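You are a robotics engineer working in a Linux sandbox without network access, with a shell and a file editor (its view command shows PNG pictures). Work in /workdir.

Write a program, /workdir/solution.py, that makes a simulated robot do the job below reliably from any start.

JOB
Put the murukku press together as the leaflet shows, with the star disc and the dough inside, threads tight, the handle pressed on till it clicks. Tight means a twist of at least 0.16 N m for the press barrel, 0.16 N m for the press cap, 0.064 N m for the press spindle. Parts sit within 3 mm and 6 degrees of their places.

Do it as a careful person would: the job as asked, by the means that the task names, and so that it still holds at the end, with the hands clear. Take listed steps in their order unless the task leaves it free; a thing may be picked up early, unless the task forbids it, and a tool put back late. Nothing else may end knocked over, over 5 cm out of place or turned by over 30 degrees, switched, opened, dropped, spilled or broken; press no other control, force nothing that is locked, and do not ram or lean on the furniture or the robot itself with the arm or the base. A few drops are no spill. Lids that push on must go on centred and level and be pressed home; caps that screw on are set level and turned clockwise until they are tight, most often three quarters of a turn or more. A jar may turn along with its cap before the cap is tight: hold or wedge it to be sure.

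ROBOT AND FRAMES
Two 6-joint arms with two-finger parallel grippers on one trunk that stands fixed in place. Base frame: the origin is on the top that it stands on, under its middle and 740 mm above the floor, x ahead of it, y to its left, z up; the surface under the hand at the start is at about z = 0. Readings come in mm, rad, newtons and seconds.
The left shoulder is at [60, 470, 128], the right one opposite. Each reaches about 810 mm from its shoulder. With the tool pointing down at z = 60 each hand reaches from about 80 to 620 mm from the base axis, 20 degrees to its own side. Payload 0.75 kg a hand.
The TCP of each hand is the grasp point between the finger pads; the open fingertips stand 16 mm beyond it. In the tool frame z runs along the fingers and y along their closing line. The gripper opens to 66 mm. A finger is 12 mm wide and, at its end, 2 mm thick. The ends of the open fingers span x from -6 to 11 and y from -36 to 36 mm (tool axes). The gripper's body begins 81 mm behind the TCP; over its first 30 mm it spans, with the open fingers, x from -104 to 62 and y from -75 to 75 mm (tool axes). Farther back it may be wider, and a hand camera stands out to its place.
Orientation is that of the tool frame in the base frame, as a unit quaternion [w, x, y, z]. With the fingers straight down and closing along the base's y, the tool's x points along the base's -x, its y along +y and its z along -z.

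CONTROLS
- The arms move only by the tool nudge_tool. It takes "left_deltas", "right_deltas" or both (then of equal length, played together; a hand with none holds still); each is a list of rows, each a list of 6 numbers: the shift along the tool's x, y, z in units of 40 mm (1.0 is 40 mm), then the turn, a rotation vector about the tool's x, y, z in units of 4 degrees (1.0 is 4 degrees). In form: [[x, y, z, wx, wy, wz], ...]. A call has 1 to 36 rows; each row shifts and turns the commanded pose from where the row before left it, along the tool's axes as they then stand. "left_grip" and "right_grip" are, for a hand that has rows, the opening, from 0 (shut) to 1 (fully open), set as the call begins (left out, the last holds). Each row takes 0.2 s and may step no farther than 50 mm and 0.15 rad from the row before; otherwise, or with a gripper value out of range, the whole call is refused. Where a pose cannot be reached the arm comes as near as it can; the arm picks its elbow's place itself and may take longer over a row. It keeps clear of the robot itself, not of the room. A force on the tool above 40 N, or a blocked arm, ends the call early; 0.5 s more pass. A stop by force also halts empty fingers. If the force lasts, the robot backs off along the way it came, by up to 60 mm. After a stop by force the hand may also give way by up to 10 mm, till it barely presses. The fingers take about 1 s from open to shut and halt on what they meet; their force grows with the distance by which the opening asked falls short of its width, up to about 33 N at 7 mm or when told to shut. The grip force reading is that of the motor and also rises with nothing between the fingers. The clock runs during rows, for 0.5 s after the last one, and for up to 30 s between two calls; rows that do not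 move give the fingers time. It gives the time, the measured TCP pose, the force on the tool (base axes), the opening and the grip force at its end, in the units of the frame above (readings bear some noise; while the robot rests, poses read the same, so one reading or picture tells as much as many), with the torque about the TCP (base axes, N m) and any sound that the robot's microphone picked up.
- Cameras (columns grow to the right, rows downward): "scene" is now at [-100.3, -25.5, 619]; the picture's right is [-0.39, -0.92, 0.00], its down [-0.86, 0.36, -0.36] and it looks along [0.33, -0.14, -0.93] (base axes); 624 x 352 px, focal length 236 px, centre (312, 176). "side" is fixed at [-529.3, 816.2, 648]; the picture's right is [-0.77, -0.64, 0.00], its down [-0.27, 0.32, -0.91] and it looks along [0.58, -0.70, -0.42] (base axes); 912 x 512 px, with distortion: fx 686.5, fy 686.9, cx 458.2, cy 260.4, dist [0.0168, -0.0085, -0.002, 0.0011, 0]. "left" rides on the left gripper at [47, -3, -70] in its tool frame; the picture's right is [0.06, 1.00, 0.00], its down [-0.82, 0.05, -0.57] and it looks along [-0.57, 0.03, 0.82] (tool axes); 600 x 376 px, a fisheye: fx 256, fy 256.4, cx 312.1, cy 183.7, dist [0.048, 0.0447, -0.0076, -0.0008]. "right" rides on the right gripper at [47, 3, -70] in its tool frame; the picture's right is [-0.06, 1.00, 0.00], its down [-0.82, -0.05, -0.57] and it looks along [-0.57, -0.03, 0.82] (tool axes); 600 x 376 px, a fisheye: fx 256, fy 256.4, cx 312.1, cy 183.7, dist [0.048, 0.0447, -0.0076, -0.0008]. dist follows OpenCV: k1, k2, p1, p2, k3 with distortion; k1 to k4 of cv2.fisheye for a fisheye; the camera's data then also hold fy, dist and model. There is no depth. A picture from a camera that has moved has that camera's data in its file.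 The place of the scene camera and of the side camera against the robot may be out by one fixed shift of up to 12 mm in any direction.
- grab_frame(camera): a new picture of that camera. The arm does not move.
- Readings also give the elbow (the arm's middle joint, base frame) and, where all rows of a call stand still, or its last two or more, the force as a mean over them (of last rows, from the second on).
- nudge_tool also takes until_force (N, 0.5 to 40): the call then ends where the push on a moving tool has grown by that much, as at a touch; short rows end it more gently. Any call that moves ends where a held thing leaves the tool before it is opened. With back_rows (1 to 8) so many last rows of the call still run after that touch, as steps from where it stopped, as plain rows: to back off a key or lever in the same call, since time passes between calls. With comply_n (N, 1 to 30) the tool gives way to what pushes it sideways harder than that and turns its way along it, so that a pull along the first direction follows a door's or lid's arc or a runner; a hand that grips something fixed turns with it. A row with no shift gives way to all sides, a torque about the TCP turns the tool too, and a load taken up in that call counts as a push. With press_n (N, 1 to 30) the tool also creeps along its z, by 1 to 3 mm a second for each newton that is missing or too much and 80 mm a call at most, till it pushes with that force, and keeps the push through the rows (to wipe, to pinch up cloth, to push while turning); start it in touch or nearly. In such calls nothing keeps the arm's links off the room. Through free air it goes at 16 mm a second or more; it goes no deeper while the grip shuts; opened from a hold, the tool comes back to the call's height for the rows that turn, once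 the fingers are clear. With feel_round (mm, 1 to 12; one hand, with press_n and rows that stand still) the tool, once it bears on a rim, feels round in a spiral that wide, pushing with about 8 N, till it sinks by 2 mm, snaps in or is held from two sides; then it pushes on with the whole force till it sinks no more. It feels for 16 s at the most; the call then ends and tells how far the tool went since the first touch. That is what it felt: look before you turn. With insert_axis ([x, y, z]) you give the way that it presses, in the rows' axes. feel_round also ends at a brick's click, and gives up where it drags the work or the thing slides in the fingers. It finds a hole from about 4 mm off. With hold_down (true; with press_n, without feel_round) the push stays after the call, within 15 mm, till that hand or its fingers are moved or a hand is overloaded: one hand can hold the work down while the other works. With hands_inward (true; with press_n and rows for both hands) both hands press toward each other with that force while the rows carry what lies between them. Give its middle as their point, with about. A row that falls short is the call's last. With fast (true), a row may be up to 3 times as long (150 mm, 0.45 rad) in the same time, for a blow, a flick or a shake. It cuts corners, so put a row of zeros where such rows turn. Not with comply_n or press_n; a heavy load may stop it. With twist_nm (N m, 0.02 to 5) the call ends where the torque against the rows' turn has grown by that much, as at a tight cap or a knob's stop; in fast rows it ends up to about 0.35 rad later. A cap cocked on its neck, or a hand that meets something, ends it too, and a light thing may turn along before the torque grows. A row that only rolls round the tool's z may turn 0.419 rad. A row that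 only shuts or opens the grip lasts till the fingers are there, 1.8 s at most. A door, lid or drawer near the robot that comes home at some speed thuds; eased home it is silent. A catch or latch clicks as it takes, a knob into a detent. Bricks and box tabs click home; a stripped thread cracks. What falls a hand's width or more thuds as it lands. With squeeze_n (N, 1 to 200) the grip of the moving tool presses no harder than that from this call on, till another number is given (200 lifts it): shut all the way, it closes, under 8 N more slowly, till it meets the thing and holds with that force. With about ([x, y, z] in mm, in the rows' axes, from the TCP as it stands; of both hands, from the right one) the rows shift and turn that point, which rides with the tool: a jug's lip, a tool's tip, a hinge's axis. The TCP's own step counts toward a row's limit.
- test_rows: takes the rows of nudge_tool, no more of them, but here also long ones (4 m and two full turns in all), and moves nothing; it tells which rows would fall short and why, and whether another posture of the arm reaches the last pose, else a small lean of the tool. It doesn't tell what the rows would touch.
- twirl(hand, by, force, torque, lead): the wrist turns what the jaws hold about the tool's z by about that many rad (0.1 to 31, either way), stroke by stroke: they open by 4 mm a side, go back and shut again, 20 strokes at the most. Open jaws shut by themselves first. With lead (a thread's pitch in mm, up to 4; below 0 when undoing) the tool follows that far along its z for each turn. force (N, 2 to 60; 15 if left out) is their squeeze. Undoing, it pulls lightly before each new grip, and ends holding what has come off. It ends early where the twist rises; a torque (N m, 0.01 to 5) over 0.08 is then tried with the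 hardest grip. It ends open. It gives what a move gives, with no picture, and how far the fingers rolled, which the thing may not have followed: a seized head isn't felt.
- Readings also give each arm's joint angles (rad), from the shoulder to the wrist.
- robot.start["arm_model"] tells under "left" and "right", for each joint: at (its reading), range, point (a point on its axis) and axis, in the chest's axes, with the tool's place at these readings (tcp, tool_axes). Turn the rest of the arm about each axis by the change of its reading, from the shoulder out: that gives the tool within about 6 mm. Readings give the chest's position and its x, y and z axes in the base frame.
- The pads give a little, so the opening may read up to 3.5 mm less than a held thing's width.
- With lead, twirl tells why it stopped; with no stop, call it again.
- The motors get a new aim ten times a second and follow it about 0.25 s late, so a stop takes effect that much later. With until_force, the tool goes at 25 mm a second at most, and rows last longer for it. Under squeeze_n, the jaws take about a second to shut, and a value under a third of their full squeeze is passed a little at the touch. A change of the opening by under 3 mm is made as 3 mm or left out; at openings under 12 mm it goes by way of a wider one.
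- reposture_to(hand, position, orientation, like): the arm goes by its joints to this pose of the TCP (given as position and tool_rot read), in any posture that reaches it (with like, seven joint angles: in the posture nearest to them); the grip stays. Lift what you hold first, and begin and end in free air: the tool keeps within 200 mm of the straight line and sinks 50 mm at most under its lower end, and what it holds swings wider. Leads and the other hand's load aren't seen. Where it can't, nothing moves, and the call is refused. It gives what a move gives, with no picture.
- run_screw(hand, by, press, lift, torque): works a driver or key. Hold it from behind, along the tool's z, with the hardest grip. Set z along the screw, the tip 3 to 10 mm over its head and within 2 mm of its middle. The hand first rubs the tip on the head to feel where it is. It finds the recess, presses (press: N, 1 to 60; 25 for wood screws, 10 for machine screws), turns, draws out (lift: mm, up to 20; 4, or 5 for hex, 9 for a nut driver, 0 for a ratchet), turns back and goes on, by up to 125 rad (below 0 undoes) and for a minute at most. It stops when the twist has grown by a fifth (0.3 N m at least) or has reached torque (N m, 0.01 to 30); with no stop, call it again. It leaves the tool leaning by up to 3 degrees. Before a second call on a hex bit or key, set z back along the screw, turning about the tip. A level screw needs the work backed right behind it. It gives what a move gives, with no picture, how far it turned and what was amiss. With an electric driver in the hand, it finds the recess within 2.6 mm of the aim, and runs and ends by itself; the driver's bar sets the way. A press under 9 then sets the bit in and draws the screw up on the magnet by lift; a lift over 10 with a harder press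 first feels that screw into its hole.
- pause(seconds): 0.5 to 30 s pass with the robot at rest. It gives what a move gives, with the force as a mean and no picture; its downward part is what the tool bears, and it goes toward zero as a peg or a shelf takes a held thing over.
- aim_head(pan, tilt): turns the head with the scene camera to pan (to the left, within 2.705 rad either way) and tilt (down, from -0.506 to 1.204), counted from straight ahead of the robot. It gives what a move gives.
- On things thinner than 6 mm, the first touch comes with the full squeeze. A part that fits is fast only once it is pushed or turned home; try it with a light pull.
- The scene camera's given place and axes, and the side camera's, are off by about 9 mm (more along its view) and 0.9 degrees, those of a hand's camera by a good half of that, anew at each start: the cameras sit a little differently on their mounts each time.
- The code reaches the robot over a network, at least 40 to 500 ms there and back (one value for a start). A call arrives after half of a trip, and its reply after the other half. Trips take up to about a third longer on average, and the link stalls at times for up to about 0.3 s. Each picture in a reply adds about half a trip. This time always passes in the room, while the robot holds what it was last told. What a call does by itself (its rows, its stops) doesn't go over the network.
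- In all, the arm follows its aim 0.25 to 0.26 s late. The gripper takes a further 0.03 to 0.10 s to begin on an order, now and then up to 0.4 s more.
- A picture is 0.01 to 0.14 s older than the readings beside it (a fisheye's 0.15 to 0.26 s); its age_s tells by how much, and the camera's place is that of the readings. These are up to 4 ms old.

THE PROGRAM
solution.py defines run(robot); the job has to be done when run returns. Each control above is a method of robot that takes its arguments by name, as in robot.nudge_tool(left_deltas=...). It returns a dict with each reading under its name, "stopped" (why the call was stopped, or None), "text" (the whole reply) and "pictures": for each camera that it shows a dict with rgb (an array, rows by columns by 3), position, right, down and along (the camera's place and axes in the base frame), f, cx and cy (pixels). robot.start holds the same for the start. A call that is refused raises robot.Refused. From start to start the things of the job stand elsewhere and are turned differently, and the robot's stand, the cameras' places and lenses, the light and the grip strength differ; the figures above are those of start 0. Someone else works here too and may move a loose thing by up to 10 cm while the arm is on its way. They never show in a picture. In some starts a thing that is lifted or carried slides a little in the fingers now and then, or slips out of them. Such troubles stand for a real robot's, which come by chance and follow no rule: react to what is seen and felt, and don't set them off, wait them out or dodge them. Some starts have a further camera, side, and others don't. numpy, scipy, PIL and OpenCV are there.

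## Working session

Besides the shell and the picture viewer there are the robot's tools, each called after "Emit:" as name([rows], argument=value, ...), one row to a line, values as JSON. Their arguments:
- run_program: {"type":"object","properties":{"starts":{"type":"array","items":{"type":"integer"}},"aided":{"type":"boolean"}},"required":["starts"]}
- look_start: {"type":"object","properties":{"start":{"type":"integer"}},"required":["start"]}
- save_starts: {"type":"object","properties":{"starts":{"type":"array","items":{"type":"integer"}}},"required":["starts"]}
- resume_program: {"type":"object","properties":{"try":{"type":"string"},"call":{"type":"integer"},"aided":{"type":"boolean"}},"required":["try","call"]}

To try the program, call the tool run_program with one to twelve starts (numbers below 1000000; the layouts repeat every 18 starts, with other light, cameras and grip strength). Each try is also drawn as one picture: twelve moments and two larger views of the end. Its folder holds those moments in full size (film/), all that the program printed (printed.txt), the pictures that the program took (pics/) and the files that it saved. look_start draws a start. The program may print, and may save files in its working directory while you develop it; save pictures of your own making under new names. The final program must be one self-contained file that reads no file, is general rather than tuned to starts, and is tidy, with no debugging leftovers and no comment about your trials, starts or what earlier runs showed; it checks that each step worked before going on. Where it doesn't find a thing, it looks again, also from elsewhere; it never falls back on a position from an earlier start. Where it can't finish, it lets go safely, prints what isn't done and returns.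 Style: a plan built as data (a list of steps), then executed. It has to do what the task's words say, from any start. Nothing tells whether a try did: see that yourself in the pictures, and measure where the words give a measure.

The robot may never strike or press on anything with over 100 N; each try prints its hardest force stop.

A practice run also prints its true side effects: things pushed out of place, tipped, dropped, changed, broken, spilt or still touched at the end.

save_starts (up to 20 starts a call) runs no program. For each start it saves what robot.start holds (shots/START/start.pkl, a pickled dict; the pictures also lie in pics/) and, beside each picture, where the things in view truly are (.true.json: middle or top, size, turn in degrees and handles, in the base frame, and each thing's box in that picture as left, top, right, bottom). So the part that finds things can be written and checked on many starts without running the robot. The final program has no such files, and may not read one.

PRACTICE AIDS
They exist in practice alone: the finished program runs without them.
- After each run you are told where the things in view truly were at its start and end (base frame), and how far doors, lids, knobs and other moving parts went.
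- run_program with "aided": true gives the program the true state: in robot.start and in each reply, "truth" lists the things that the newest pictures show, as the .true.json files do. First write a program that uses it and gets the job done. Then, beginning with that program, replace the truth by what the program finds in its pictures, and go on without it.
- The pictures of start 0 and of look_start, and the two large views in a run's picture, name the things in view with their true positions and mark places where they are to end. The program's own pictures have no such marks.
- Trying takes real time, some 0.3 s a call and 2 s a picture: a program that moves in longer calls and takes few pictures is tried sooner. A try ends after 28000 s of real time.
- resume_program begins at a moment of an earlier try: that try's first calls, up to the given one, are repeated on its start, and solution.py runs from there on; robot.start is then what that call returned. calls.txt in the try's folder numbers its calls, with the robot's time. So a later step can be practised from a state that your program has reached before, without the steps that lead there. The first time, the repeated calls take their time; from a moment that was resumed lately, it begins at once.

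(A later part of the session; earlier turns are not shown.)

```bash
cd /workdir && cat src/50_world.py
```

```text
class Links:
    """The chain of one arm, with estimated errors of its joint readings and of its base."""

    JOINTS = [0, 1, 3, 4, 5, 6]
    CRANK = 0.196   # the line from shoulder to elbow leans so far when the shoulder reads 0

    def __init__(self, belief, model, chest):
        self.belief = belief
        self.block = belief.add(np.r_[np.array([1.5, 0.9, 0.9, 3, 2.2, 2.4]) * DEG, 6, 6, 6])
        self.zero, self.limits, points, axes = (np.array(model[key])[self.JOINTS]
                                                for key in ("at", "range", "point", "axis"))
        self.points, self.axes = points + chest, unit(axes)
        self.tool = Pose(model["tcp"] + chest, Rotation.from_matrix(np.transpose(model["tool_axes"])).as_matrix())
        self.clockwise = np.sign(self.axes[5] @ self.tool.R[:, 2])
        self.read = self.zero

    @property
    def offsets(self):
        return self.belief.x[self.block][:6]

    @property
    def shift(self):
        return self.belief.x[self.block][6:]

    def forward(self, angles):
        """The tool's pose, and a point on each joint's axis, and the axes, without any errors."""
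        link, points, axes = Pose(), [], []
        for point, axis, angle in zip(self.points, self.axes, angles - self.zero):
            points.append(link @ point)
            axes.append(link.R @ axis)
            turn = rot(axis * angle)
            link = link @ Pose(point - turn @ point, turn)
        return link @ self.tool, np.array(points), np.array(axes)

    def rates(self, angles):
        tool, points, axes = self.forward(angles)
        return tool, np.vstack([np.cross(axes, tool.p - points).T, axes.T])

    def guess(self, pose):
        """Rough joint angles for a pose, with the elbow up; None if it is out of reach."""
        shoulder, elbow, wrist = self.points[[1, 2, 4]]
        dx, dy, dz = way = pose @ self.tool.local(wrist) - shoulder
        a, b, c = norm(np.array([elbow - shoulder, wrist - elbow, way]))
        if not abs(a - b) < c < a + b:
            return None
        slope = np.arctan2(np.hypot(dx, dy), dz)
        upper = slope - np.arccos((a * a + c * c - b * b) / (2 * a * c)) - self.CRANK
        fore = slope + np.arccos((b * b + c * c - a * a) / (2 * b * c))
        angles = np.array([np.arctan2(dy, dx) * self.axes[0, 2], upper, fore - upper, 0, 0, 0])
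        R = self.forward(angles)[0].R.T @ pose.R
        angles[3:] = (self.clockwise * np.arctan2(R[1, 2], R[0, 2]), np.arccos(np.clip(R[2, 2], -1, 1)),
                      self.clockwise * np.arctan2(R[2, 1], -R[2, 0]))
        return angles

    def inverse(self, pose, angles):
        """Joint angles for a pose, near to the given ones; None if it is out of reach."""
        weights = np.repeat([1, 200], 3)
        for _ in range(40):
            tool, J = self.rates(angles)
            J, miss = J * weights[:, None], tool.step_to(pose) * weights
            if norm(miss) < 0.003:
                return angles
            step = np.linalg.solve(J.T @ J + np.eye(6), J.T @ miss)
            angles = angles + step / max(1, abs(step).max() / 0.5)
        return None

    @property
    def pose(self):
        return self.forward(self.read + self.offsets)[0].shifted(self.shift)

    def jacobian(self):
        _, points, axes = self.forward(self.read + self.offsets)
        J = self.belief.jacobian()
        J[:, self.block] = np.c_[np.vstack([np.cross(points + self.shift, axes).T, axes.T]), np.eye(6, 3)]
        return J

    def body(self, angles):
        """Base, upper arm and forearm as solids in the base frame."""
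        points = self.forward(angles)[1] + self.shift
        solids = [Tube(0, 105, 0, 25, Pose(points[0] * (1, 1, 0))), Tube(0, 70, 0, 150, Pose(points[0] * (1, 1, 0)))]
        for a, b, radius in ((points[1], points[2], 40), (points[2], points[4], 40),
                             (0.4 * points[2] + 0.6 * points[4], points[4], 54)):
            turn = Rotation.align_vectors([b - a], [EZ])[0].as_matrix()
            solids.append(Tube(0, radius, -20, norm(b - a) + 20, Pose(a, turn)))
        return Shape(0, solids)


class Hand(Frame):
    """The tool's true frame. Its own correction is the play that differs from pose to pose."""

    PLAY = spread(0.9, tilt=0.25)

    def __init__(self, belief, side, start):
        self.side = side
        self.links = Links(belief, start["arm_model"][side], np.array(start["chest position"]))
        super().__init__(belief, Pose(), self.PLAY, self.links)
        self.held, self.held_width = None, 0.0
        self.take_readings(start)
        mount = self.links.forward(self.links.read)[0].inv() @ Picture(side, start["pictures"][side]).given
        self.camera = Frame(belief, mount, spread(5, tilt=0.6), self)
        self.fingers = Thing(belief, "fingers", None)
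        self.fingers.put(Pose(), spread(0.15), self)
        self.camera_checked = False

    @property
    def lost_hold(self):
        return self.held is not None and self.width < self.held_width - 5

    def hold(self, thing):
        thing.attach(self)
        tilt = 3 if thing.fallen else 0.7
        thing.loosen(spread(1, 0.5, tilt, 2 * bool(thing.shape.period)), about=thing.own.inv().p)
        self.held, self.held_width, thing.as_found, thing.fallen = thing, self.width, False, False
        if thing.name == "dough":
            thing.base = thing.base @ upright((0, 0, 0), wrap(thing.own.inv().yaw, np.pi))
            thing.shape = Squashed(thing.shape, self.width / 37.8)

    def release(self):
        thing, self.held = self.held, None
        thing.shape = SHAPES[thing.name]
        return thing

    def take_readings(self, reply):
        links = self.links
        w, x, y, z = reply[self.side + "_tool_rot"]
        read = Pose(reply[self.side + "_position"], Rotation.from_quat([x, y, z, w]).as_matrix())
        angles = np.array(reply[self.side + "_joint angles"])[links.JOINTS]
        # The position is given more finely than the joint angles.
        tool, J = links.rates(angles)
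        weights = np.repeat([1 / 0.08, 1 / 0.0008], 3)
        J, miss = J * weights[:, None], tool.step_to(read) * weights
        angles = angles + np.linalg.solve(J.T @ J + np.eye(6) / 0.0004 ** 2, J.T @ miss)
        keep = np.exp(-max(norm(angles - links.read) - 0.003, 0) / 0.6)
        self.fade(keep, self.PLAY * np.sqrt(1 - keep ** 2))
        links.read, self.width = angles, reply[self.side + "_width"]


class World:
    """Where everything is, as far as the pictures tell."""

    MATCH, DISCOVERY, SURE = 0.8, 1.15, 1.35    # matches of colours and edges together, 2 at the most
    FITTING, UNMOVED = 0.35, 0.47               # shares of an outline
    SUPPORTS = "saucer", "disc holder", "spindle holder"
    STANDS_ON = {"disc": ("disc holder", 26, 100), "handle": ("spindle holder", 12, 50), "dough": (None, 5, 480)}

    def __init__(self, start):
        self.belief = Belief()
        self.hands = {side: Hand(self.belief, side, start) for side in SIDE}
        self.scene = Frame(self.belief, Picture("scene", start["pictures"]["scene"]).given, spread(12, tilt=0.9))
        self.things = {name: Thing(self.belief, name, shape) for name, shape in SHAPES.items()}
        self.table_colours = {}
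        self.heard = ""

    def __getitem__(self, name):
        return self.things[name]

    def known(self):
        return [thing for thing in self.things.values() if thing.base]

    def camera(self, picture):
        return self.scene if picture.camera == "scene" else self.hands[picture.camera].camera

    def blockers(self, picture, but=()):
        blockers = [(thing.shape, thing.pose) for thing in self.known() if thing not in but] + [(MAST, Pose())]
        for hand in self.hands.values():
            blockers.append((hand.links.body(hand.links.read + hand.links.offsets), Pose()))
            if hand.side != picture.camera:
                blockers.append((hand_shape(round(hand.width)), hand.pose))
        return blockers

    def group(self, thing):
        """A thing and all that has been put into it."""
        return [thing] + [other for other in self.known() if other.parent is thing]

    def standing(self, but=()):
        but = [*but, *(hand.held for hand in self.hands.values())]
        return [(MAST, Pose())] + [(thing.shape, thing.pose) for thing in self.known() if thing not in but]

    def ground(self, points):
        """Height of the table, or of the saucer or holder, under each of some points."""
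        heights = np.zeros(len(points))
        for support in (self[name] for name in self.SUPPORTS if self[name].base):
            feet = support.pose.local(points) * (1, 1, 0)
            for solid in support.shape.solids:
                if solid is not PEG:
                    under = solid.cuts(feet, feet + 50 * EZ, 0)
                    heights[under] = np.maximum(heights[under], solid.top)
        return heights

    def obstacles(self, hand, but=()):
        """What a hand has to keep clear of."""
        other = self.hands["left" if hand.side == "right" else "right"]
        load = [(other.held.shape, other.held.pose)] if other.held and other.held not in but else []
        return self.standing(but) + load + [
            (hand_shape(round(other.width)), other.pose),
            (other.links.body(other.links.read + other.links.offsets), Pose()),
            (ARM_BASE, Pose(hand.links.points[0] * (1, 1, 0)))]

    def develop(self, camera, data):
        """Make a Picture; a hand's own fingers first tell how its camera sits, then are left out."""
        picture = Picture(camera, data, self.table_colours.get(camera))
        self.table_colours[camera] = picture.table_colour
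        hand = self.hands.get(camera)
        if hand:
            if not hand.camera_checked and hand.width > 64 and not hand.held:
                hand.fingers.shape = open_fingers(hand.width)
                hand.camera_checked = bool(self.fit(picture, [hand.fingers], []))
            for outline in finger_outlines(hand.width + 2 * bool(hand.held)):
                picture.blank(hand.camera.own.local(outline))
        return picture

    def update(self, picture, sought=()):
        """Take in a picture, and follow up what has slid or been moved. Gives the things that it confirms."""
        hand = self.hands.get(picture.camera)
        if hand and hand.held:
            self.allow_for_sliding(hand.held, picture)
        things = [thing for thing in self.known() if thing.shape.outlines and not thing.enclosed]
        loose = [thing for thing in things if thing.parent is self.belief]
        for thing in loose:
            if hand is None or any(member in sought for member in self.group(thing)):
                self.follow(thing, picture)
        things = [thing for thing in things if not (thing.fallen and thing.missed)]
        seen = self.fit(picture, things, self.blockers(picture))
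        for thing in loose:
            group = self.group(thing)
            thing.missed = not any(member in seen for member in group) and any(member.missed for member in group)
        return seen

    def matches(self, thing, picture):
        """How well a picture shows a thing and its contents, as far as it should show them."""
        camera, blockers = self.camera(picture), self.blockers(picture)
        sights = [Sight(member, picture, camera, blockers) for member in self.group(thing) if not member.enclosed]
        return [sight.search()[1] for sight in sights if sight.telling]

    def allow_for(self, thing, picture, loosen):
        """Loosen a thing if it shows clearly better a little off its place. Gives the better match."""
        near, tight = self.matches(thing, picture), self.belief.P.copy()
        if not near:
            return None
        loosen()
        far = self.matches(thing, picture)
        if np.mean(far) < np.mean(near) + 0.1:
            self.belief.P = tight
        return max(np.mean(near), np.mean(far))

    def allow_for_sliding(self, held, picture):
        """Loosen a held thing if its outline no longer fits and it shows better a little off its place."""
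        sight = Sight(held, picture, self.camera(picture), self.blockers(picture))
        if sight.telling and sight.fitting_after(sight.search()[0]) < self.UNMOVED:
            sigma = spread(2.5, 5, 3, 5 * bool(held.shape.period))
            self.allow_for(held, picture, lambda: held.loosen(sigma, about=held.own.inv().p))

    def follow(self, thing, picture):
        """Seek a thing round its place if it does not show well there."""
        if thing.fallen and thing.missed:
            self.seek_again(thing, picture, 250)
            return
        match = self.allow_for(thing, picture, lambda: thing.unsettle(6, 8))
        if thing.missed if match is None else match < self.SURE:
            self.seek_again(thing, picture, least=(match or 0) + 0.2)

    def fit(self, picture, things, blockers):
        """Correct the belief by the outlines of some things. Gives those that fit."""
        belief, camera = self.belief, self.camera(picture)
        prior = belief.x.copy(), belief.P.copy()
        sights = [Sight(thing, picture, camera, blockers) for thing in things]
        found = []
        for first in sorted(sights, key=lambda sight: -sight.coverage * len(sight.X)):
            thing = first.thing
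            sight = Sight(thing, picture, camera, blockers) if first.telling else first
            if sight.telling:
                step, match = sight.search()
                if match > self.MATCH:
                    belief.update([sight.rough_evidence(step)])
                    found.append(thing)
                elif sight.coverage > 0.6:
                    thing.missed = True
        while True:
            sights = [Sight(thing, picture, camera, blockers) for thing in found]
            sights = [sight for sight in sights if len(sight.X) >= 10]
            for reach in (4, 3, 2, 2, 2):
                belief.update([sight.edge_evidence(reach) for sight in sights], prior)
            found = [sight.thing for sight in sights if sight.fitting > self.FITTING]
            if len(found) == len(sights):
                break
        for thing in found:
            thing.missed = False
        return found

    def likely_poses(self, thing, shape, picture, spots):
        """The few poses, resting on some of the spots, whose colours match the picture best."""
        eye, leaflet = self.camera(picture).pose, self["leaflet"]
        patches = shape.patches if thing.as_found else shape.own
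        spots = spots[picture.over_table(picture.project(eye.local(spots)))]
        if leaflet.base:
            # What shows against the leaflet may be one of its drawings.
            behind = 2 * (spots + shape.rest @ shape.middle) - eye.p
            spots = spots[~leaflet.shape.cuts(leaflet.pose.local(behind), leaflet.pose.local(eye.p)[None])]
        if isinstance(shape, Toppled):
            near = picture.project(eye.local(spots[:, None] + circle(18, (shape.rest @ shape.middle)[2], 12)))
            spots = spots[picture.sample(picture.material(patches[0][0]), near).max(1) > 0.5]
            yaws = np.arange(0, 360, 7.5) * DEG
        elif shape.period:
            yaws = np.arange(-90, 90, 7.5) * DEG
        else:
            yaws = [thing.pose.yaw if thing.base else 0.0]
        candidates = []
        for yaw in yaws:
            left, merit, turn = spots, np.zeros(len(spots)), upright((0, 0, 0), yaw) @ shape.rest
            for material, points in patches:
                pixels = picture.project(eye.local(left)[:, None] + (turn @ points[::1 + len(points) // 13]) @ eye.R)
                merit = merit + np.log(0.1 + picture.sample(picture.material(material), pixels).mean(1))
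                keep = np.argsort(-merit)[:max(300, (merit > merit.max(initial=-9) - 0.9).sum())]
                left, merit = left[keep], merit[keep]
            candidates += [(m, turn.shifted(p)) for m, p in zip(merit[:150], left)]
        poses = []
        for _, pose in sorted(candidates, key=lambda candidate: -candidate[0]):
            if len(poses) < 6 and all(norm(pose.p - other.p) > 20 for other in poses):
                poses.append(pose)
        return poses

    def perches(self, thing, shapes, picture):
        """Likely shapes and poses of a part that fell onto the press: in its place, or caught on the rim."""
        part = PARTS[thing.name]
        mouth = self[part.support].top
        yield shapes[0], upright((*mouth[:2], part.rest if part.turns else part.home))
        if thing.name == "piston":
            for yaw, tilt in itertools.product(range(0, 360, 20), (28, 50, 72, 94)):
                yield ASKEW, upright(mouth, yaw * DEG) @ Pose((4, 0, 2), rot(tilt * DEG * EY)) @ Pose(-ASKEW.middle)
        for shape in (shape for shape in shapes if shape.rest.tilt < 100 * DEG):
            for pose in self.likely_poses(thing, shape, picture, mouth + dots(30, 3))[:1]:
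                pivot = pose @ shape.middle
                axis = pose.R[:, 1] if isinstance(shape, Toppled) else unit(np.cross(EZ, pivot - mouth))
                for tilt in (0, -15, 15, -30, 30):
                    yield shape, Pose(pivot - abs(tilt) / 5 * EZ, rot(tilt * DEG * axis)) @ pose.shifted(-pivot)

    def discover(self, thing, picture, centre, reach, height=None, least=0):
        """Seek a thing round a centre, at a given height or on whatever is there. Tells if it was found."""
        camera, group, standing = self.camera(picture), self.group(thing), SHAPES[thing.name]
        blockers = self.blockers(picture, but=group)
        pitch = 6 if norm(standing.patches[0][1]).max() > 80 else 3
        spots = lattice(*[np.arange(c - reach, c + reach, pitch) for c in centre[:2]], [height or 0])
        spots = spots[norm(spots[:, :2] - centre[:2]) < reach]
        if height is None and thing.name not in self.SUPPORTS:
            spots[:, 2] = self.ground(spots)
        for other, at in () if height else blockers:
            spots = spots[other.distance(at.local(spots + 3 * EZ)) > -1]
        shapes = [standing] + (toppled(thing.name) if thing.fallen else [])
        if thing.name == "spindle":
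            # It stands nowhere but in its socket, and is too thin to be found from afar.
            shapes = shapes[1:] if picture.camera in SIDE else []
        candidates = [(shape, pose, None) for shape in shapes
                      for pose in self.likely_poses(thing, shape, picture, spots)]
        if thing.name == "spindle":
            candidates.append((standing, self["spindle holder"].pose @ SOCKET, (0.5, 2.5)))
        elif thing.fallen and picture.camera in SIDE and PARTS[thing.name].support in ("ring", "barrel"):
            candidates += [(shape, pose, (4, 7)) for shape, pose in self.perches(thing, shapes, picture)]
        if thing.fallen and thing.name != "barrel":
            least = max(least, self.SURE)
        best = max(least, self.DISCOVERY if standing.outlines else 0.5), None, None, None
        for shape, pose, known_play in candidates:
            match, pose, play = self.try_out(thing, shape, pose, known_play, picture, blockers)
            if thing.fallen and match > best[0] - 0.25:
                match, pose, play = self.try_out(thing, shape, pose, known_play, picture, blockers)
            match -= 0.04 * (shape is not standing)
            if match > best[0]:
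                best = match, shape, pose, play
        _, shape, pose, play = best
        if shape is None:
            return False
        if thing.base and shape.period == np.pi:
            pose = pose @ upright((0, 0, 0), np.pi * round((thing.pose.yaw - pose.yaw) / np.pi))
        if thing.name == "barrel" and shape is not standing:
            pose = max(pose, pose @ Pose(standing.height * EZ, rot(np.pi * EX)), key=lambda end: sum(
                picture.groove(camera.pose.inv() @ end, 25.3, z) for z in BARREL_GROOVES))
        thing.shape = shape
        thing.put(pose, np.zeros(6))
        thing.doubt(shape.swing(pose) * spread(40, *play, 10 * bool(shape.period)))
        thing.observe(camera, camera.pose.inv() @ pose, shape.swing(pose) * spread(3, 50, 30, 2))
        return True

    def try_out(self, thing, shape, pose, play, picture, blockers):
        """Match a thing near a pose. Gives the match, the best pose, and the play of its height and tilt."""
        if play is None:
            play = (3, 0.2) if thing.base and pose.p[2] > shape.rest.p[2] + 1 else (0.3, 0.2)
            if thing.fallen and shape is not SHAPES["handle"]:
                pose, leaning = self.settled(thing, shape, pose)
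                play = (2.5, 5) if leaning else play
        contents = [(member.shape, pose @ member.own) for member in self.group(thing)[1:]]
        sight = Sight(thing, picture, self.camera(picture), blockers + contents, shape, pose)
        if sight.coverage < 0.3 or not sight.patches:
            return 0, pose, play
        root = shape.swing(pose) * spread(5, max(play[0], 1), play[1], 6 * bool(shape.period))
        step, match = sight.search(root @ root.T)
        found = pose @ Pose().moved(step)
        if play[1] < 1:
            found = Pose((*found.p[:2], pose.p[2]), rot((found.step_to(pose)[3:]) * (1, 1, 0)) @ found.R)
        return match - 0.4 * (1 - sight.coverage) * thing.fallen, found, play

    def settled(self, thing, shape, pose):
        """How a thing would come to rest from a pose, and whether it then leans on or touches another."""
        middle, points = pose @ shape.middle, pose @ shape.surface
        ground = self.ground(points)
        if np.ptp(ground[points[:, 2] < points[:, 2].min() + 12]) > 0:
            levers = np.c_[(points - middle)[:, :2], np.ones(len(points))]
            x, y, rise = linprog(EZ, -levers, points[:, 2] - ground, bounds=[(-0.4, 0.4)] * 2 + [(None, None)]).x
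            return Pose(middle + rise * EZ, rot((y, -x, 0))) @ pose.shifted(-middle), True
        others = self.standing(self.group(thing))
        return pose, min(other.gap(at.local(points + 4 * EZ)) for other, at in others) < 3.5

    def seek_again(self, thing, picture, reach=130, least=0):
        """Seek a thing round the place where it was last. Tells if its outlines fit a new place."""
        belief, found = self.belief, False
        state = thing.shape, thing.base, belief.x.copy(), belief.P.copy()
        if self.discover(thing, picture, thing.middle, reach, least=least):
            moved = thing.shape, thing.base, belief.x.copy(), belief.P.copy()
            shown = [member for member in self.group(thing) if not member.enclosed]
            if found := bool(self.fit(picture, shown, self.blockers(picture))):
                state = moved
                for member in shown:
                    member.missed = False
        thing.shape, thing.base, belief.x, belief.P = state
        return found

    def take_stock(self, picture):
        """Seek all things that have not been found yet."""
        for name in ("leaflet", "disc holder", "spindle holder", "ring", "cap", "piston", "barrel", "dough",
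                     "saucer", "disc", "handle"):
            support, height, reach = self.STANDS_ON.get(name, (None, 0, 480))
            if self[name].base is None and (support is None or self[support].base):
                self.discover(self[name], picture, self[support].pose.p if support else (180, 0), reach, height)
        holder, handle, spindle = self["spindle holder"], self["handle"], self["spindle"]
        if spindle.base is None and handle.base:
            # The spindle is too thin to be found from afar; its socket lies opposite the handle.
            if holder.pose.local(handle.pose.p)[0] < 0:
                holder.base = holder.base @ upright((0, 0, 0), np.pi)
            spindle.put(SOCKET, spread(1.5, 0.5, 0.7, 0), holder)
```

```bash
cd /workdir && wc -l src/*.py && cat src/50_world.py
```

```text
   186 src/10_head.py
   163 src/20_picture.py
   304 src/30_shapes.py
   232 src/40_belief.py
   437 src/50_world.py
   290 src/60_arm.py
  1025 src/70_job.py
  2637 total
class Links:
    """The chain of one arm, with estimated errors of its joint readings and of its base."""

    JOINTS = [0, 1, 3, 4, 5, 6]
    CRANK = 0.196   # the line from shoulder to elbow leans so far when the shoulder reads 0

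    def __init__(self, belief, model, chest):
        self.belief = belief
        self.block = belief.add(np.r_[np.array([1.5, 0.9, 0.9, 3, 2.2, 2.4]) * DEG, 6, 6, 6])
        self.zero, self.limits, points, axes = (np.array(model[key])[self.JOINTS]
                                                for key in ("at", "range", "point", "axis"))
        self.points, self.axes = points + chest, unit(axes)
        self.tool = Pose(model["tcp"] + chest, Rotation.from_matrix(np.transpose(model["tool_axes"])).as_matrix())
        self.clockwise = np.sign(self.axes[5] @ self.tool.R[:, 2])
        self.read = self.zero

    @property
    def offsets(self):
        return self.belief.x[self.block][:6]

    @property
    def shift(self):
        return self.belief.x[self.block][6:]

    def forward(self, angles):
        """The tool's pose, and a point on each joint's axis, and the axes, without any errors."""
        link, points, axes = Pose(), [], []
        for point, axis, angle in zip(self.points, self.axes, angles - self.zero):
            points.append(link @ point)
            axes.append(link.R @ axis)
            turn = rot(axis * angle)
            link = link @ Pose(point - turn @ point, turn)
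        return link @ self.tool, np.array(points), np.array(axes)

    def rates(self, angles):
        tool, points, axes = self.forward(angles)
        return tool, np.vstack([np.cross(axes, tool.p - points).T, axes.T])

    def guess(self, pose):
        """Rough joint angles for a pose, with the elbow up; None if it is out of reach."""
        shoulder, elbow, wrist = self.points[[1, 2, 4]]
        dx, dy, dz = way = pose @ self.tool.local(wrist) - shoulder
        a, b, c = norm(np.array([elbow - shoulder, wrist - elbow, way]))
        if not abs(a - b) < c < a + b:
            return None
        slope = np.arctan2(np.hypot(dx, dy), dz)
        upper = slope - np.arccos((a * a + c * c - b * b) / (2 * a * c)) - self.CRANK
        fore = slope + np.arccos((b * b + c * c - a * a) / (2 * b * c))
        angles = np.array([np.arctan2(dy, dx) * self.axes[0, 2], upper, fore - upper, 0, 0, 0])
        R = self.forward(angles)[0].R.T @ pose.R
        angles[3:] = (self.clockwise * np.arctan2(R[1, 2], R[0, 2]), np.arccos(np.clip(R[2, 2], -1, 1)),
                      self.clockwise * np.arctan2(R[2, 1], -R[2, 0]))
        return angles

    def inverse(self, pose, angles):
        """Joint angles for a pose, near to the given ones; None if it is out of reach."""
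        weights = np.repeat([1, 200], 3)
        for _ in range(40):
            tool, J = self.rates(angles)
            J, miss = J * weights[:, None], tool.step_to(pose) * weights
            if norm(miss) < 0.003:
                return angles
            step = np.linalg.solve(J.T @ J + np.eye(6), J.T @ miss)
            angles = angles + step / max(1, abs(step).max() / 0.5)
        return None

    @property
    def pose(self):
        return self.forward(self.read + self.offsets)[0].shifted(self.shift)

    def jacobian(self):
        _, points, axes = self.forward(self.read + self.offsets)
        J = self.belief.jacobian()
        J[:, self.block] = np.c_[np.vstack([np.cross(points + self.shift, axes).T, axes.T]), np.eye(6, 3)]
        return J

    def body(self, angles):
        """Base, upper arm and forearm as solids in the base frame."""
        points = self.forward(angles)[1] + self.shift
        solids = [Tube(0, 105, 0, 25, Pose(points[0] * (1, 1, 0))), Tube(0, 70, 0, 150, Pose(points[0] * (1, 1, 0)))]
        for a, b, radius in ((points[1], points[2], 40), (points[2], points[4], 40),
                             (0.4 * points[2] + 0.6 * points[4], points[4], 54)):
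            turn = Rotation.align_vectors([b - a], [EZ])[0].as_matrix()
            solids.append(Tube(0, radius, -20, norm(b - a) + 20, Pose(a, turn)))
        return Shape(0, solids)


class Hand(Frame):
    """The tool's true frame. Its own correction is the play that differs from pose to pose."""

    PLAY = spread(0.9, tilt=0.25)

    def __init__(self, belief, side, start):
        self.side = side
        self.links = Links(belief, start["arm_model"][side], np.array(start["chest position"]))
        super().__init__(belief, Pose(), self.PLAY, self.links)
        self.held, self.held_width = None, 0.0
        self.take_readings(start)
        mount = self.links.forward(self.links.read)[0].inv() @ Picture(side, start["pictures"][side]).given
        self.camera = Frame(belief, mount, spread(5, tilt=0.6), self)
        self.fingers = Thing(belief, "fingers", None)
        self.fingers.put(Pose(), spread(0.15), self)
        self.camera_checked = False

    @property
    def lost_hold(self):
        return self.held is not None and self.width < self.held_width - 5

    def hold(self, thing):
        thing.attach(self)
        tilt = 3 if thing.fallen else 0.7
        thing.loosen(spread(1, 0.5, tilt, 2 * bool(thing.shape.period)), about=thing.own.inv().p)
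        self.held, self.held_width, thing.as_found, thing.fallen = thing, self.width, False, False
        if thing.name == "dough":
            thing.base = thing.base @ upright((0, 0, 0), wrap(thing.own.inv().yaw, np.pi))
            thing.shape = Squashed(thing.shape, self.width / 37.8)

    def release(self):
        thing, self.held = self.held, None
        thing.shape = SHAPES[thing.name]
        return thing

    def take_readings(self, reply):
        links = self.links
        w, x, y, z = reply[self.side + "_tool_rot"]
        read = Pose(reply[self.side + "_position"], Rotation.from_quat([x, y, z, w]).as_matrix())
        angles = np.array(reply[self.side + "_joint angles"])[links.JOINTS]
        # The position is given more finely than the joint angles.
        tool, J = links.rates(angles)
        weights = np.repeat([1 / 0.08, 1 / 0.0008], 3)
        J, miss = J * weights[:, None], tool.step_to(read) * weights
        angles = angles + np.linalg.solve(J.T @ J + np.eye(6) / 0.0004 ** 2, J.T @ miss)
        keep = np.exp(-max(norm(angles - links.read) - 0.003, 0) / 0.6)
        self.fade(keep, self.PLAY * np.sqrt(1 - keep ** 2))
        links.read, self.width = angles, reply[self.side + "_width"]


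class World:
    """Where everything is, as far as the pictures tell."""

    MATCH, DISCOVERY, SURE = 0.8, 1.15, 1.35    # matches of colours and edges together, 2 at the most
    FITTING, UNMOVED = 0.35, 0.47               # shares of an outline
    SUPPORTS = "saucer", "disc holder", "spindle holder"
    STANDS_ON = {"disc": ("disc holder", 26, 100), "handle": ("spindle holder", 12, 50), "dough": (None, 5, 480)}

    def __init__(self, start):
        self.belief = Belief()
        self.hands = {side: Hand(self.belief, side, start) for side in SIDE}
        self.scene = Frame(self.belief, Picture("scene", start["pictures"]["scene"]).given, spread(12, tilt=0.9))
        self.things = {name: Thing(self.belief, name, shape) for name, shape in SHAPES.items()}
        self.table_colours = {}
        self.heard = ""

    def __getitem__(self, name):
        return self.things[name]

    def known(self):
        return [thing for thing in self.things.values() if thing.base]

    def camera(self, picture):
        return self.scene if picture.camera == "scene" else self.hands[picture.camera].camera

    def blockers(self, picture, but=()):
        blockers = [(thing.shape, thing.pose) for thing in self.known() if thing not in but] + [(MAST, Pose())]
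        for hand in self.hands.values():
            blockers.append((hand.links.body(hand.links.read + hand.links.offsets), Pose()))
            if hand.side != picture.camera:
                blockers.append((hand_shape(round(hand.width)), hand.pose))
        return blockers

    def group(self, thing):
        """A thing and all that has been put into it."""
        return [thing] + [other for other in self.known() if other.parent is thing]

    def standing(self, but=()):
        but = [*but, *(hand.held for hand in self.hands.values())]
        return [(MAST, Pose())] + [(thing.shape, thing.pose) for thing in self.known() if thing not in but]

    def ground(self, points):
        """Height of the table, or of the saucer or holder, under each of some points."""
        heights = np.zeros(len(points))
        for support in (self[name] for name in self.SUPPORTS if self[name].base):
            feet = support.pose.local(points) * (1, 1, 0)
            for solid in support.shape.solids:
                if solid is not PEG:
                    under = solid.cuts(feet, feet + 50 * EZ, 0)
                    heights[under] = np.maximum(heights[under], solid.top)
        return heights

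    def obstacles(self, hand, but=()):
        """What a hand has to keep clear of."""
        other = self.hands["left" if hand.side == "right" else "right"]
        load = [(other.held.shape, other.held.pose)] if other.held and other.held not in but else []
        return self.standing(but) + load + [
            (hand_shape(round(other.width)), other.pose),
            (other.links.body(other.links.read + other.links.offsets), Pose()),
            (ARM_BASE, Pose(hand.links.points[0] * (1, 1, 0)))]

    def develop(self, camera, data):
        """Make a Picture; a hand's own fingers first tell how its camera sits, then are left out."""
        picture = Picture(camera, data, self.table_colours.get(camera))
        self.table_colours[camera] = picture.table_colour
        hand = self.hands.get(camera)
        if hand:
            if not hand.camera_checked and hand.width > 64 and not hand.held:
                hand.fingers.shape = open_fingers(hand.width)
                hand.camera_checked = bool(self.fit(picture, [hand.fingers], []))
            for outline in finger_outlines(hand.width + 2 * bool(hand.held)):
                picture.blank(hand.camera.own.local(outline))
        return picture

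    def update(self, picture, sought=()):
        """Take in a picture, and follow up what has slid or been moved. Gives the things that it confirms."""
        hand = self.hands.get(picture.camera)
        if hand and hand.held:
            self.allow_for_sliding(hand.held, picture)
        things = [thing for thing in self.known() if thing.shape.outlines and not thing.enclosed]
        loose = [thing for thing in things if thing.parent is self.belief]
        for thing in loose:
            if hand is None or any(member in sought for member in self.group(thing)):
                self.follow(thing, picture)
        things = [thing for thing in things if not (thing.fallen and thing.missed)]
        seen = self.fit(picture, things, self.blockers(picture))
        for thing in loose:
            group = self.group(thing)
            thing.missed = not any(member in seen for member in group) and any(member.missed for member in group)
        return seen

    def matches(self, thing, picture):
        """How well a picture shows a thing and its contents, as far as it should show them."""
        camera, blockers = self.camera(picture), self.blockers(picture)
        sights = [Sight(member, picture, camera, blockers) for member in self.group(thing) if not member.enclosed]
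        return [sight.search()[1] for sight in sights if sight.telling]

    def allow_for(self, thing, picture, loosen):
        """Loosen a thing if it shows clearly better a little off its place. Gives the better match."""
        near, tight = self.matches(thing, picture), self.belief.P.copy()
        if not near:
            return None
        loosen()
        far = self.matches(thing, picture)
        if np.mean(far) < np.mean(near) + 0.1:
            self.belief.P = tight
        return max(np.mean(near), np.mean(far))

    def allow_for_sliding(self, held, picture):
        """Loosen a held thing if its outline no longer fits and it shows better a little off its place."""
        sight = Sight(held, picture, self.camera(picture), self.blockers(picture))
        if sight.telling and sight.fitting_after(sight.search()[0]) < self.UNMOVED:
            sigma = spread(2.5, 5, 3, 5 * bool(held.shape.period))
            self.allow_for(held, picture, lambda: held.loosen(sigma, about=held.own.inv().p))

    def follow(self, thing, picture):
        """Seek a thing round its place if it does not show well there."""
        if thing.fallen and thing.missed:
            self.seek_again(thing, picture, 250)
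            return
        match = self.allow_for(thing, picture, lambda: thing.unsettle(6, 8))
        if thing.missed if match is None else match < self.SURE:
            self.seek_again(thing, picture, least=(match or 0) + 0.2)

    def fit(self, picture, things, blockers):
        """Correct the belief by the outlines of some things. Gives those that fit."""
        belief, camera = self.belief, self.camera(picture)
        prior = belief.x.copy(), belief.P.copy()
        sights = [Sight(thing, picture, camera, blockers) for thing in things]
        found = []
        for first in sorted(sights, key=lambda sight: -sight.coverage * len(sight.X)):
            thing = first.thing
            sight = Sight(thing, picture, camera, blockers) if first.telling else first
            if sight.telling:
                step, match = sight.search()
                if match > self.MATCH:
                    belief.update([sight.rough_evidence(step)])
                    found.append(thing)
                elif sight.coverage > 0.6:
                    thing.missed = True
        while True:
            sights = [Sight(thing, picture, camera, blockers) for thing in found]
            sights = [sight for sight in sights if len(sight.X) >= 10]
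            for reach in (4, 3, 2, 2, 2):
                belief.update([sight.edge_evidence(reach) for sight in sights], prior)
            found = [sight.thing for sight in sights if sight.fitting > self.FITTING]
            if len(found) == len(sights):
                break
        for thing in found:
            thing.missed = False
        return found

    def likely_poses(self, thing, shape, picture, spots):
        """The few poses, resting on some of the spots, whose colours match the picture best."""
        eye, leaflet = self.camera(picture).pose, self["leaflet"]
        patches = shape.patches if thing.as_found else shape.own
        spots = spots[picture.over_table(picture.project(eye.local(spots)))]
        if leaflet.base:
            # What shows against the leaflet may be one of its drawings.
            behind = 2 * (spots + shape.rest @ shape.middle) - eye.p
            spots = spots[~leaflet.shape.cuts(leaflet.pose.local(behind), leaflet.pose.local(eye.p)[None])]
        if isinstance(shape, Toppled):
            near = picture.project(eye.local(spots[:, None] + circle(18, (shape.rest @ shape.middle)[2], 12)))
            spots = spots[picture.sample(picture.material(patches[0][0]), near).max(1) > 0.5]
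            yaws = np.arange(0, 360, 7.5) * DEG
        elif shape.period:
            yaws = np.arange(-90, 90, 7.5) * DEG
        else:
            yaws = [thing.pose.yaw if thing.base else 0.0]
        candidates = []
        for yaw in yaws:
            left, merit, turn = spots, np.zeros(len(spots)), upright((0, 0, 0), yaw) @ shape.rest
            for material, points in patches:
                pixels = picture.project(eye.local(left)[:, None] + (turn @ points[::1 + len(points) // 13]) @ eye.R)
                merit = merit + np.log(0.1 + picture.sample(picture.material(material), pixels).mean(1))
                keep = np.argsort(-merit)[:max(300, (merit > merit.max(initial=-9) - 0.9).sum())]
                left, merit = left[keep], merit[keep]
            candidates += [(m, turn.shifted(p)) for m, p in zip(merit[:150], left)]
        poses = []
        for _, pose in sorted(candidates, key=lambda candidate: -candidate[0]):
            if len(poses) < 6 and all(norm(pose.p - other.p) > 20 for other in poses):
                poses.append(pose)
        return poses

    def perches(self, thing, shapes, picture):
        """Likely shapes and poses of a part that fell onto the press: in its place, or caught on the rim."""
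        part = PARTS[thing.name]
        mouth = self[part.support].top
        yield shapes[0], upright((*mouth[:2], part.rest if part.turns else part.home))
        if thing.name == "piston":
            for yaw, tilt in itertools.product(range(0, 360, 20), (28, 50, 72, 94)):
                yield ASKEW, upright(mouth, yaw * DEG) @ Pose((4, 0, 2), rot(tilt * DEG * EY)) @ Pose(-ASKEW.middle)
        for shape in (shape for shape in shapes if shape.rest.tilt < 100 * DEG):
            for pose in self.likely_poses(thing, shape, picture, mouth + dots(30, 3))[:1]:
                pivot = pose @ shape.middle
                axis = pose.R[:, 1] if isinstance(shape, Toppled) else unit(np.cross(EZ, pivot - mouth))
                for tilt in (0, -15, 15, -30, 30):
                    yield shape, Pose(pivot - abs(tilt) / 5 * EZ, rot(tilt * DEG * axis)) @ pose.shifted(-pivot)

    def discover(self, thing, picture, centre, reach, height=None, least=0):
        """Seek a thing round a centre, at a given height or on whatever is there. Tells if it was found."""
        camera, group, standing = self.camera(picture), self.group(thing), SHAPES[thing.name]
        blockers = self.blockers(picture, but=group)
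        pitch = 6 if norm(standing.patches[0][1]).max() > 80 else 3
        spots = lattice(*[np.arange(c - reach, c + reach, pitch) for c in centre[:2]], [height or 0])
        spots = spots[norm(spots[:, :2] - centre[:2]) < reach]
        if height is None and thing.name not in self.SUPPORTS:
            spots[:, 2] = self.ground(spots)
        for other, at in () if height else blockers:
            spots = spots[other.distance(at.local(spots + 3 * EZ)) > -1]
        shapes = [standing] + (toppled(thing.name) if thing.fallen else [])
        if thing.name == "spindle":
            # It stands nowhere but in its socket, and is too thin to be found from afar.
            shapes = shapes[1:] if picture.camera in SIDE else []
        candidates = [(shape, pose, None) for shape in shapes
                      for pose in self.likely_poses(thing, shape, picture, spots)]
        if thing.name == "spindle":
            candidates.append((standing, self["spindle holder"].pose @ SOCKET, (0.5, 2.5)))
        elif thing.fallen and picture.camera in SIDE and PARTS[thing.name].support in ("ring", "barrel"):
            candidates += [(shape, pose, (4, 7)) for shape, pose in self.perches(thing, shapes, picture)]
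        if thing.fallen and thing.name != "barrel":
            least = max(least, self.SURE)
        best = max(least, self.DISCOVERY if standing.outlines else 0.5), None, None, None
        for shape, pose, known_play in candidates:
            match, pose, play = self.try_out(thing, shape, pose, known_play, picture, blockers)
            if thing.fallen and match > best[0] - 0.25:
                match, pose, play = self.try_out(thing, shape, pose, known_play, picture, blockers)
            match -= 0.04 * (shape is not standing)
            if match > best[0]:
                best = match, shape, pose, play
        _, shape, pose, play = best
        if shape is None:
            return False
        if thing.base and shape.period == np.pi:
            pose = pose @ upright((0, 0, 0), np.pi * round((thing.pose.yaw - pose.yaw) / np.pi))
        if thing.name == "barrel" and shape is not standing:
            pose = max(pose, pose @ Pose(standing.height * EZ, rot(np.pi * EX)), key=lambda end: sum(
                picture.groove(camera.pose.inv() @ end, 25.3, z) for z in BARREL_GROOVES))
        thing.shape = shape
        thing.put(pose, np.zeros(6))
        thing.doubt(shape.swing(pose) * spread(40, *play, 10 * bool(shape.period)))
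        thing.observe(camera, camera.pose.inv() @ pose, shape.swing(pose) * spread(3, 50, 30, 2))
        return True

    def try_out(self, thing, shape, pose, play, picture, blockers):
        """Match a thing near a pose. Gives the match, the best pose, and the play of its height and tilt."""
        if play is None:
            play = (3, 0.2) if thing.base and pose.p[2] > shape.rest.p[2] + 1 else (0.3, 0.2)
            if thing.fallen and shape is not SHAPES["handle"]:
                pose, leaning = self.settled(thing, shape, pose)
                play = (2.5, 5) if leaning else play
        contents = [(member.shape, pose @ member.own) for member in self.group(thing)[1:]]
        sight = Sight(thing, picture, self.camera(picture), blockers + contents, shape, pose)
        if sight.coverage < 0.3 or not sight.patches:
            return 0, pose, play
        root = shape.swing(pose) * spread(5, max(play[0], 1), play[1], 6 * bool(shape.period))
        step, match = sight.search(root @ root.T)
        found = pose @ Pose().moved(step)
        if play[1] < 1:
            found = Pose((*found.p[:2], pose.p[2]), rot((found.step_to(pose)[3:]) * (1, 1, 0)) @ found.R)
        return match - 0.4 * (1 - sight.coverage) * thing.fallen, found, play

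    def settled(self, thing, shape, pose):
        """How a thing would come to rest from a pose, and whether it then leans on or touches another."""
        middle, points = pose @ shape.middle, pose @ shape.surface
        ground = self.ground(points)
        if np.ptp(ground[points[:, 2] < points[:, 2].min() + 12]) > 0:
            levers = np.c_[(points - middle)[:, :2], np.ones(len(points))]
            x, y, rise = linprog(EZ, -levers, points[:, 2] - ground, bounds=[(-0.4, 0.4)] * 2 + [(None, None)]).x
            return Pose(middle + rise * EZ, rot((y, -x, 0))) @ pose.shifted(-middle), True
        others = self.standing(self.group(thing))
        return pose, min(other.gap(at.local(points + 4 * EZ)) for other, at in others) < 3.5

    def seek_again(self, thing, picture, reach=130, least=0):
        """Seek a thing round the place where it was last. Tells if its outlines fit a new place."""
        belief, found = self.belief, False
        state = thing.shape, thing.base, belief.x.copy(), belief.P.copy()
        if self.discover(thing, picture, thing.middle, reach, least=least):
            moved = thing.shape, thing.base, belief.x.copy(), belief.P.copy()
            shown = [member for member in self.group(thing) if not member.enclosed]
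            if found := bool(self.fit(picture, shown, self.blockers(picture))):
                state = moved
                for member in shown:
                    member.missed = False
        thing.shape, thing.base, belief.x, belief.P = state
        return found

    def take_stock(self, picture):
        """Seek all things that have not been found yet."""
        for name in ("leaflet", "disc holder", "spindle holder", "ring", "cap", "piston", "barrel", "dough",
                     "saucer", "disc", "handle"):
            support, height, reach = self.STANDS_ON.get(name, (None, 0, 480))
            if self[name].base is None and (support is None or self[support].base):
                self.discover(self[name], picture, self[support].pose.p if support else (180, 0), reach, height)
        holder, handle, spindle = self["spindle holder"], self["handle"], self["spindle"]
        if spindle.base is None and handle.base:
            # The spindle is too thin to be found from afar; its socket lies opposite the handle.
            if holder.pose.local(handle.pose.p)[0] < 0:
                holder.base = holder.base @ upright((0, 0, 0), np.pi)
            spindle.put(SOCKET, spread(1.5, 0.5, 0.7, 0), holder)
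```

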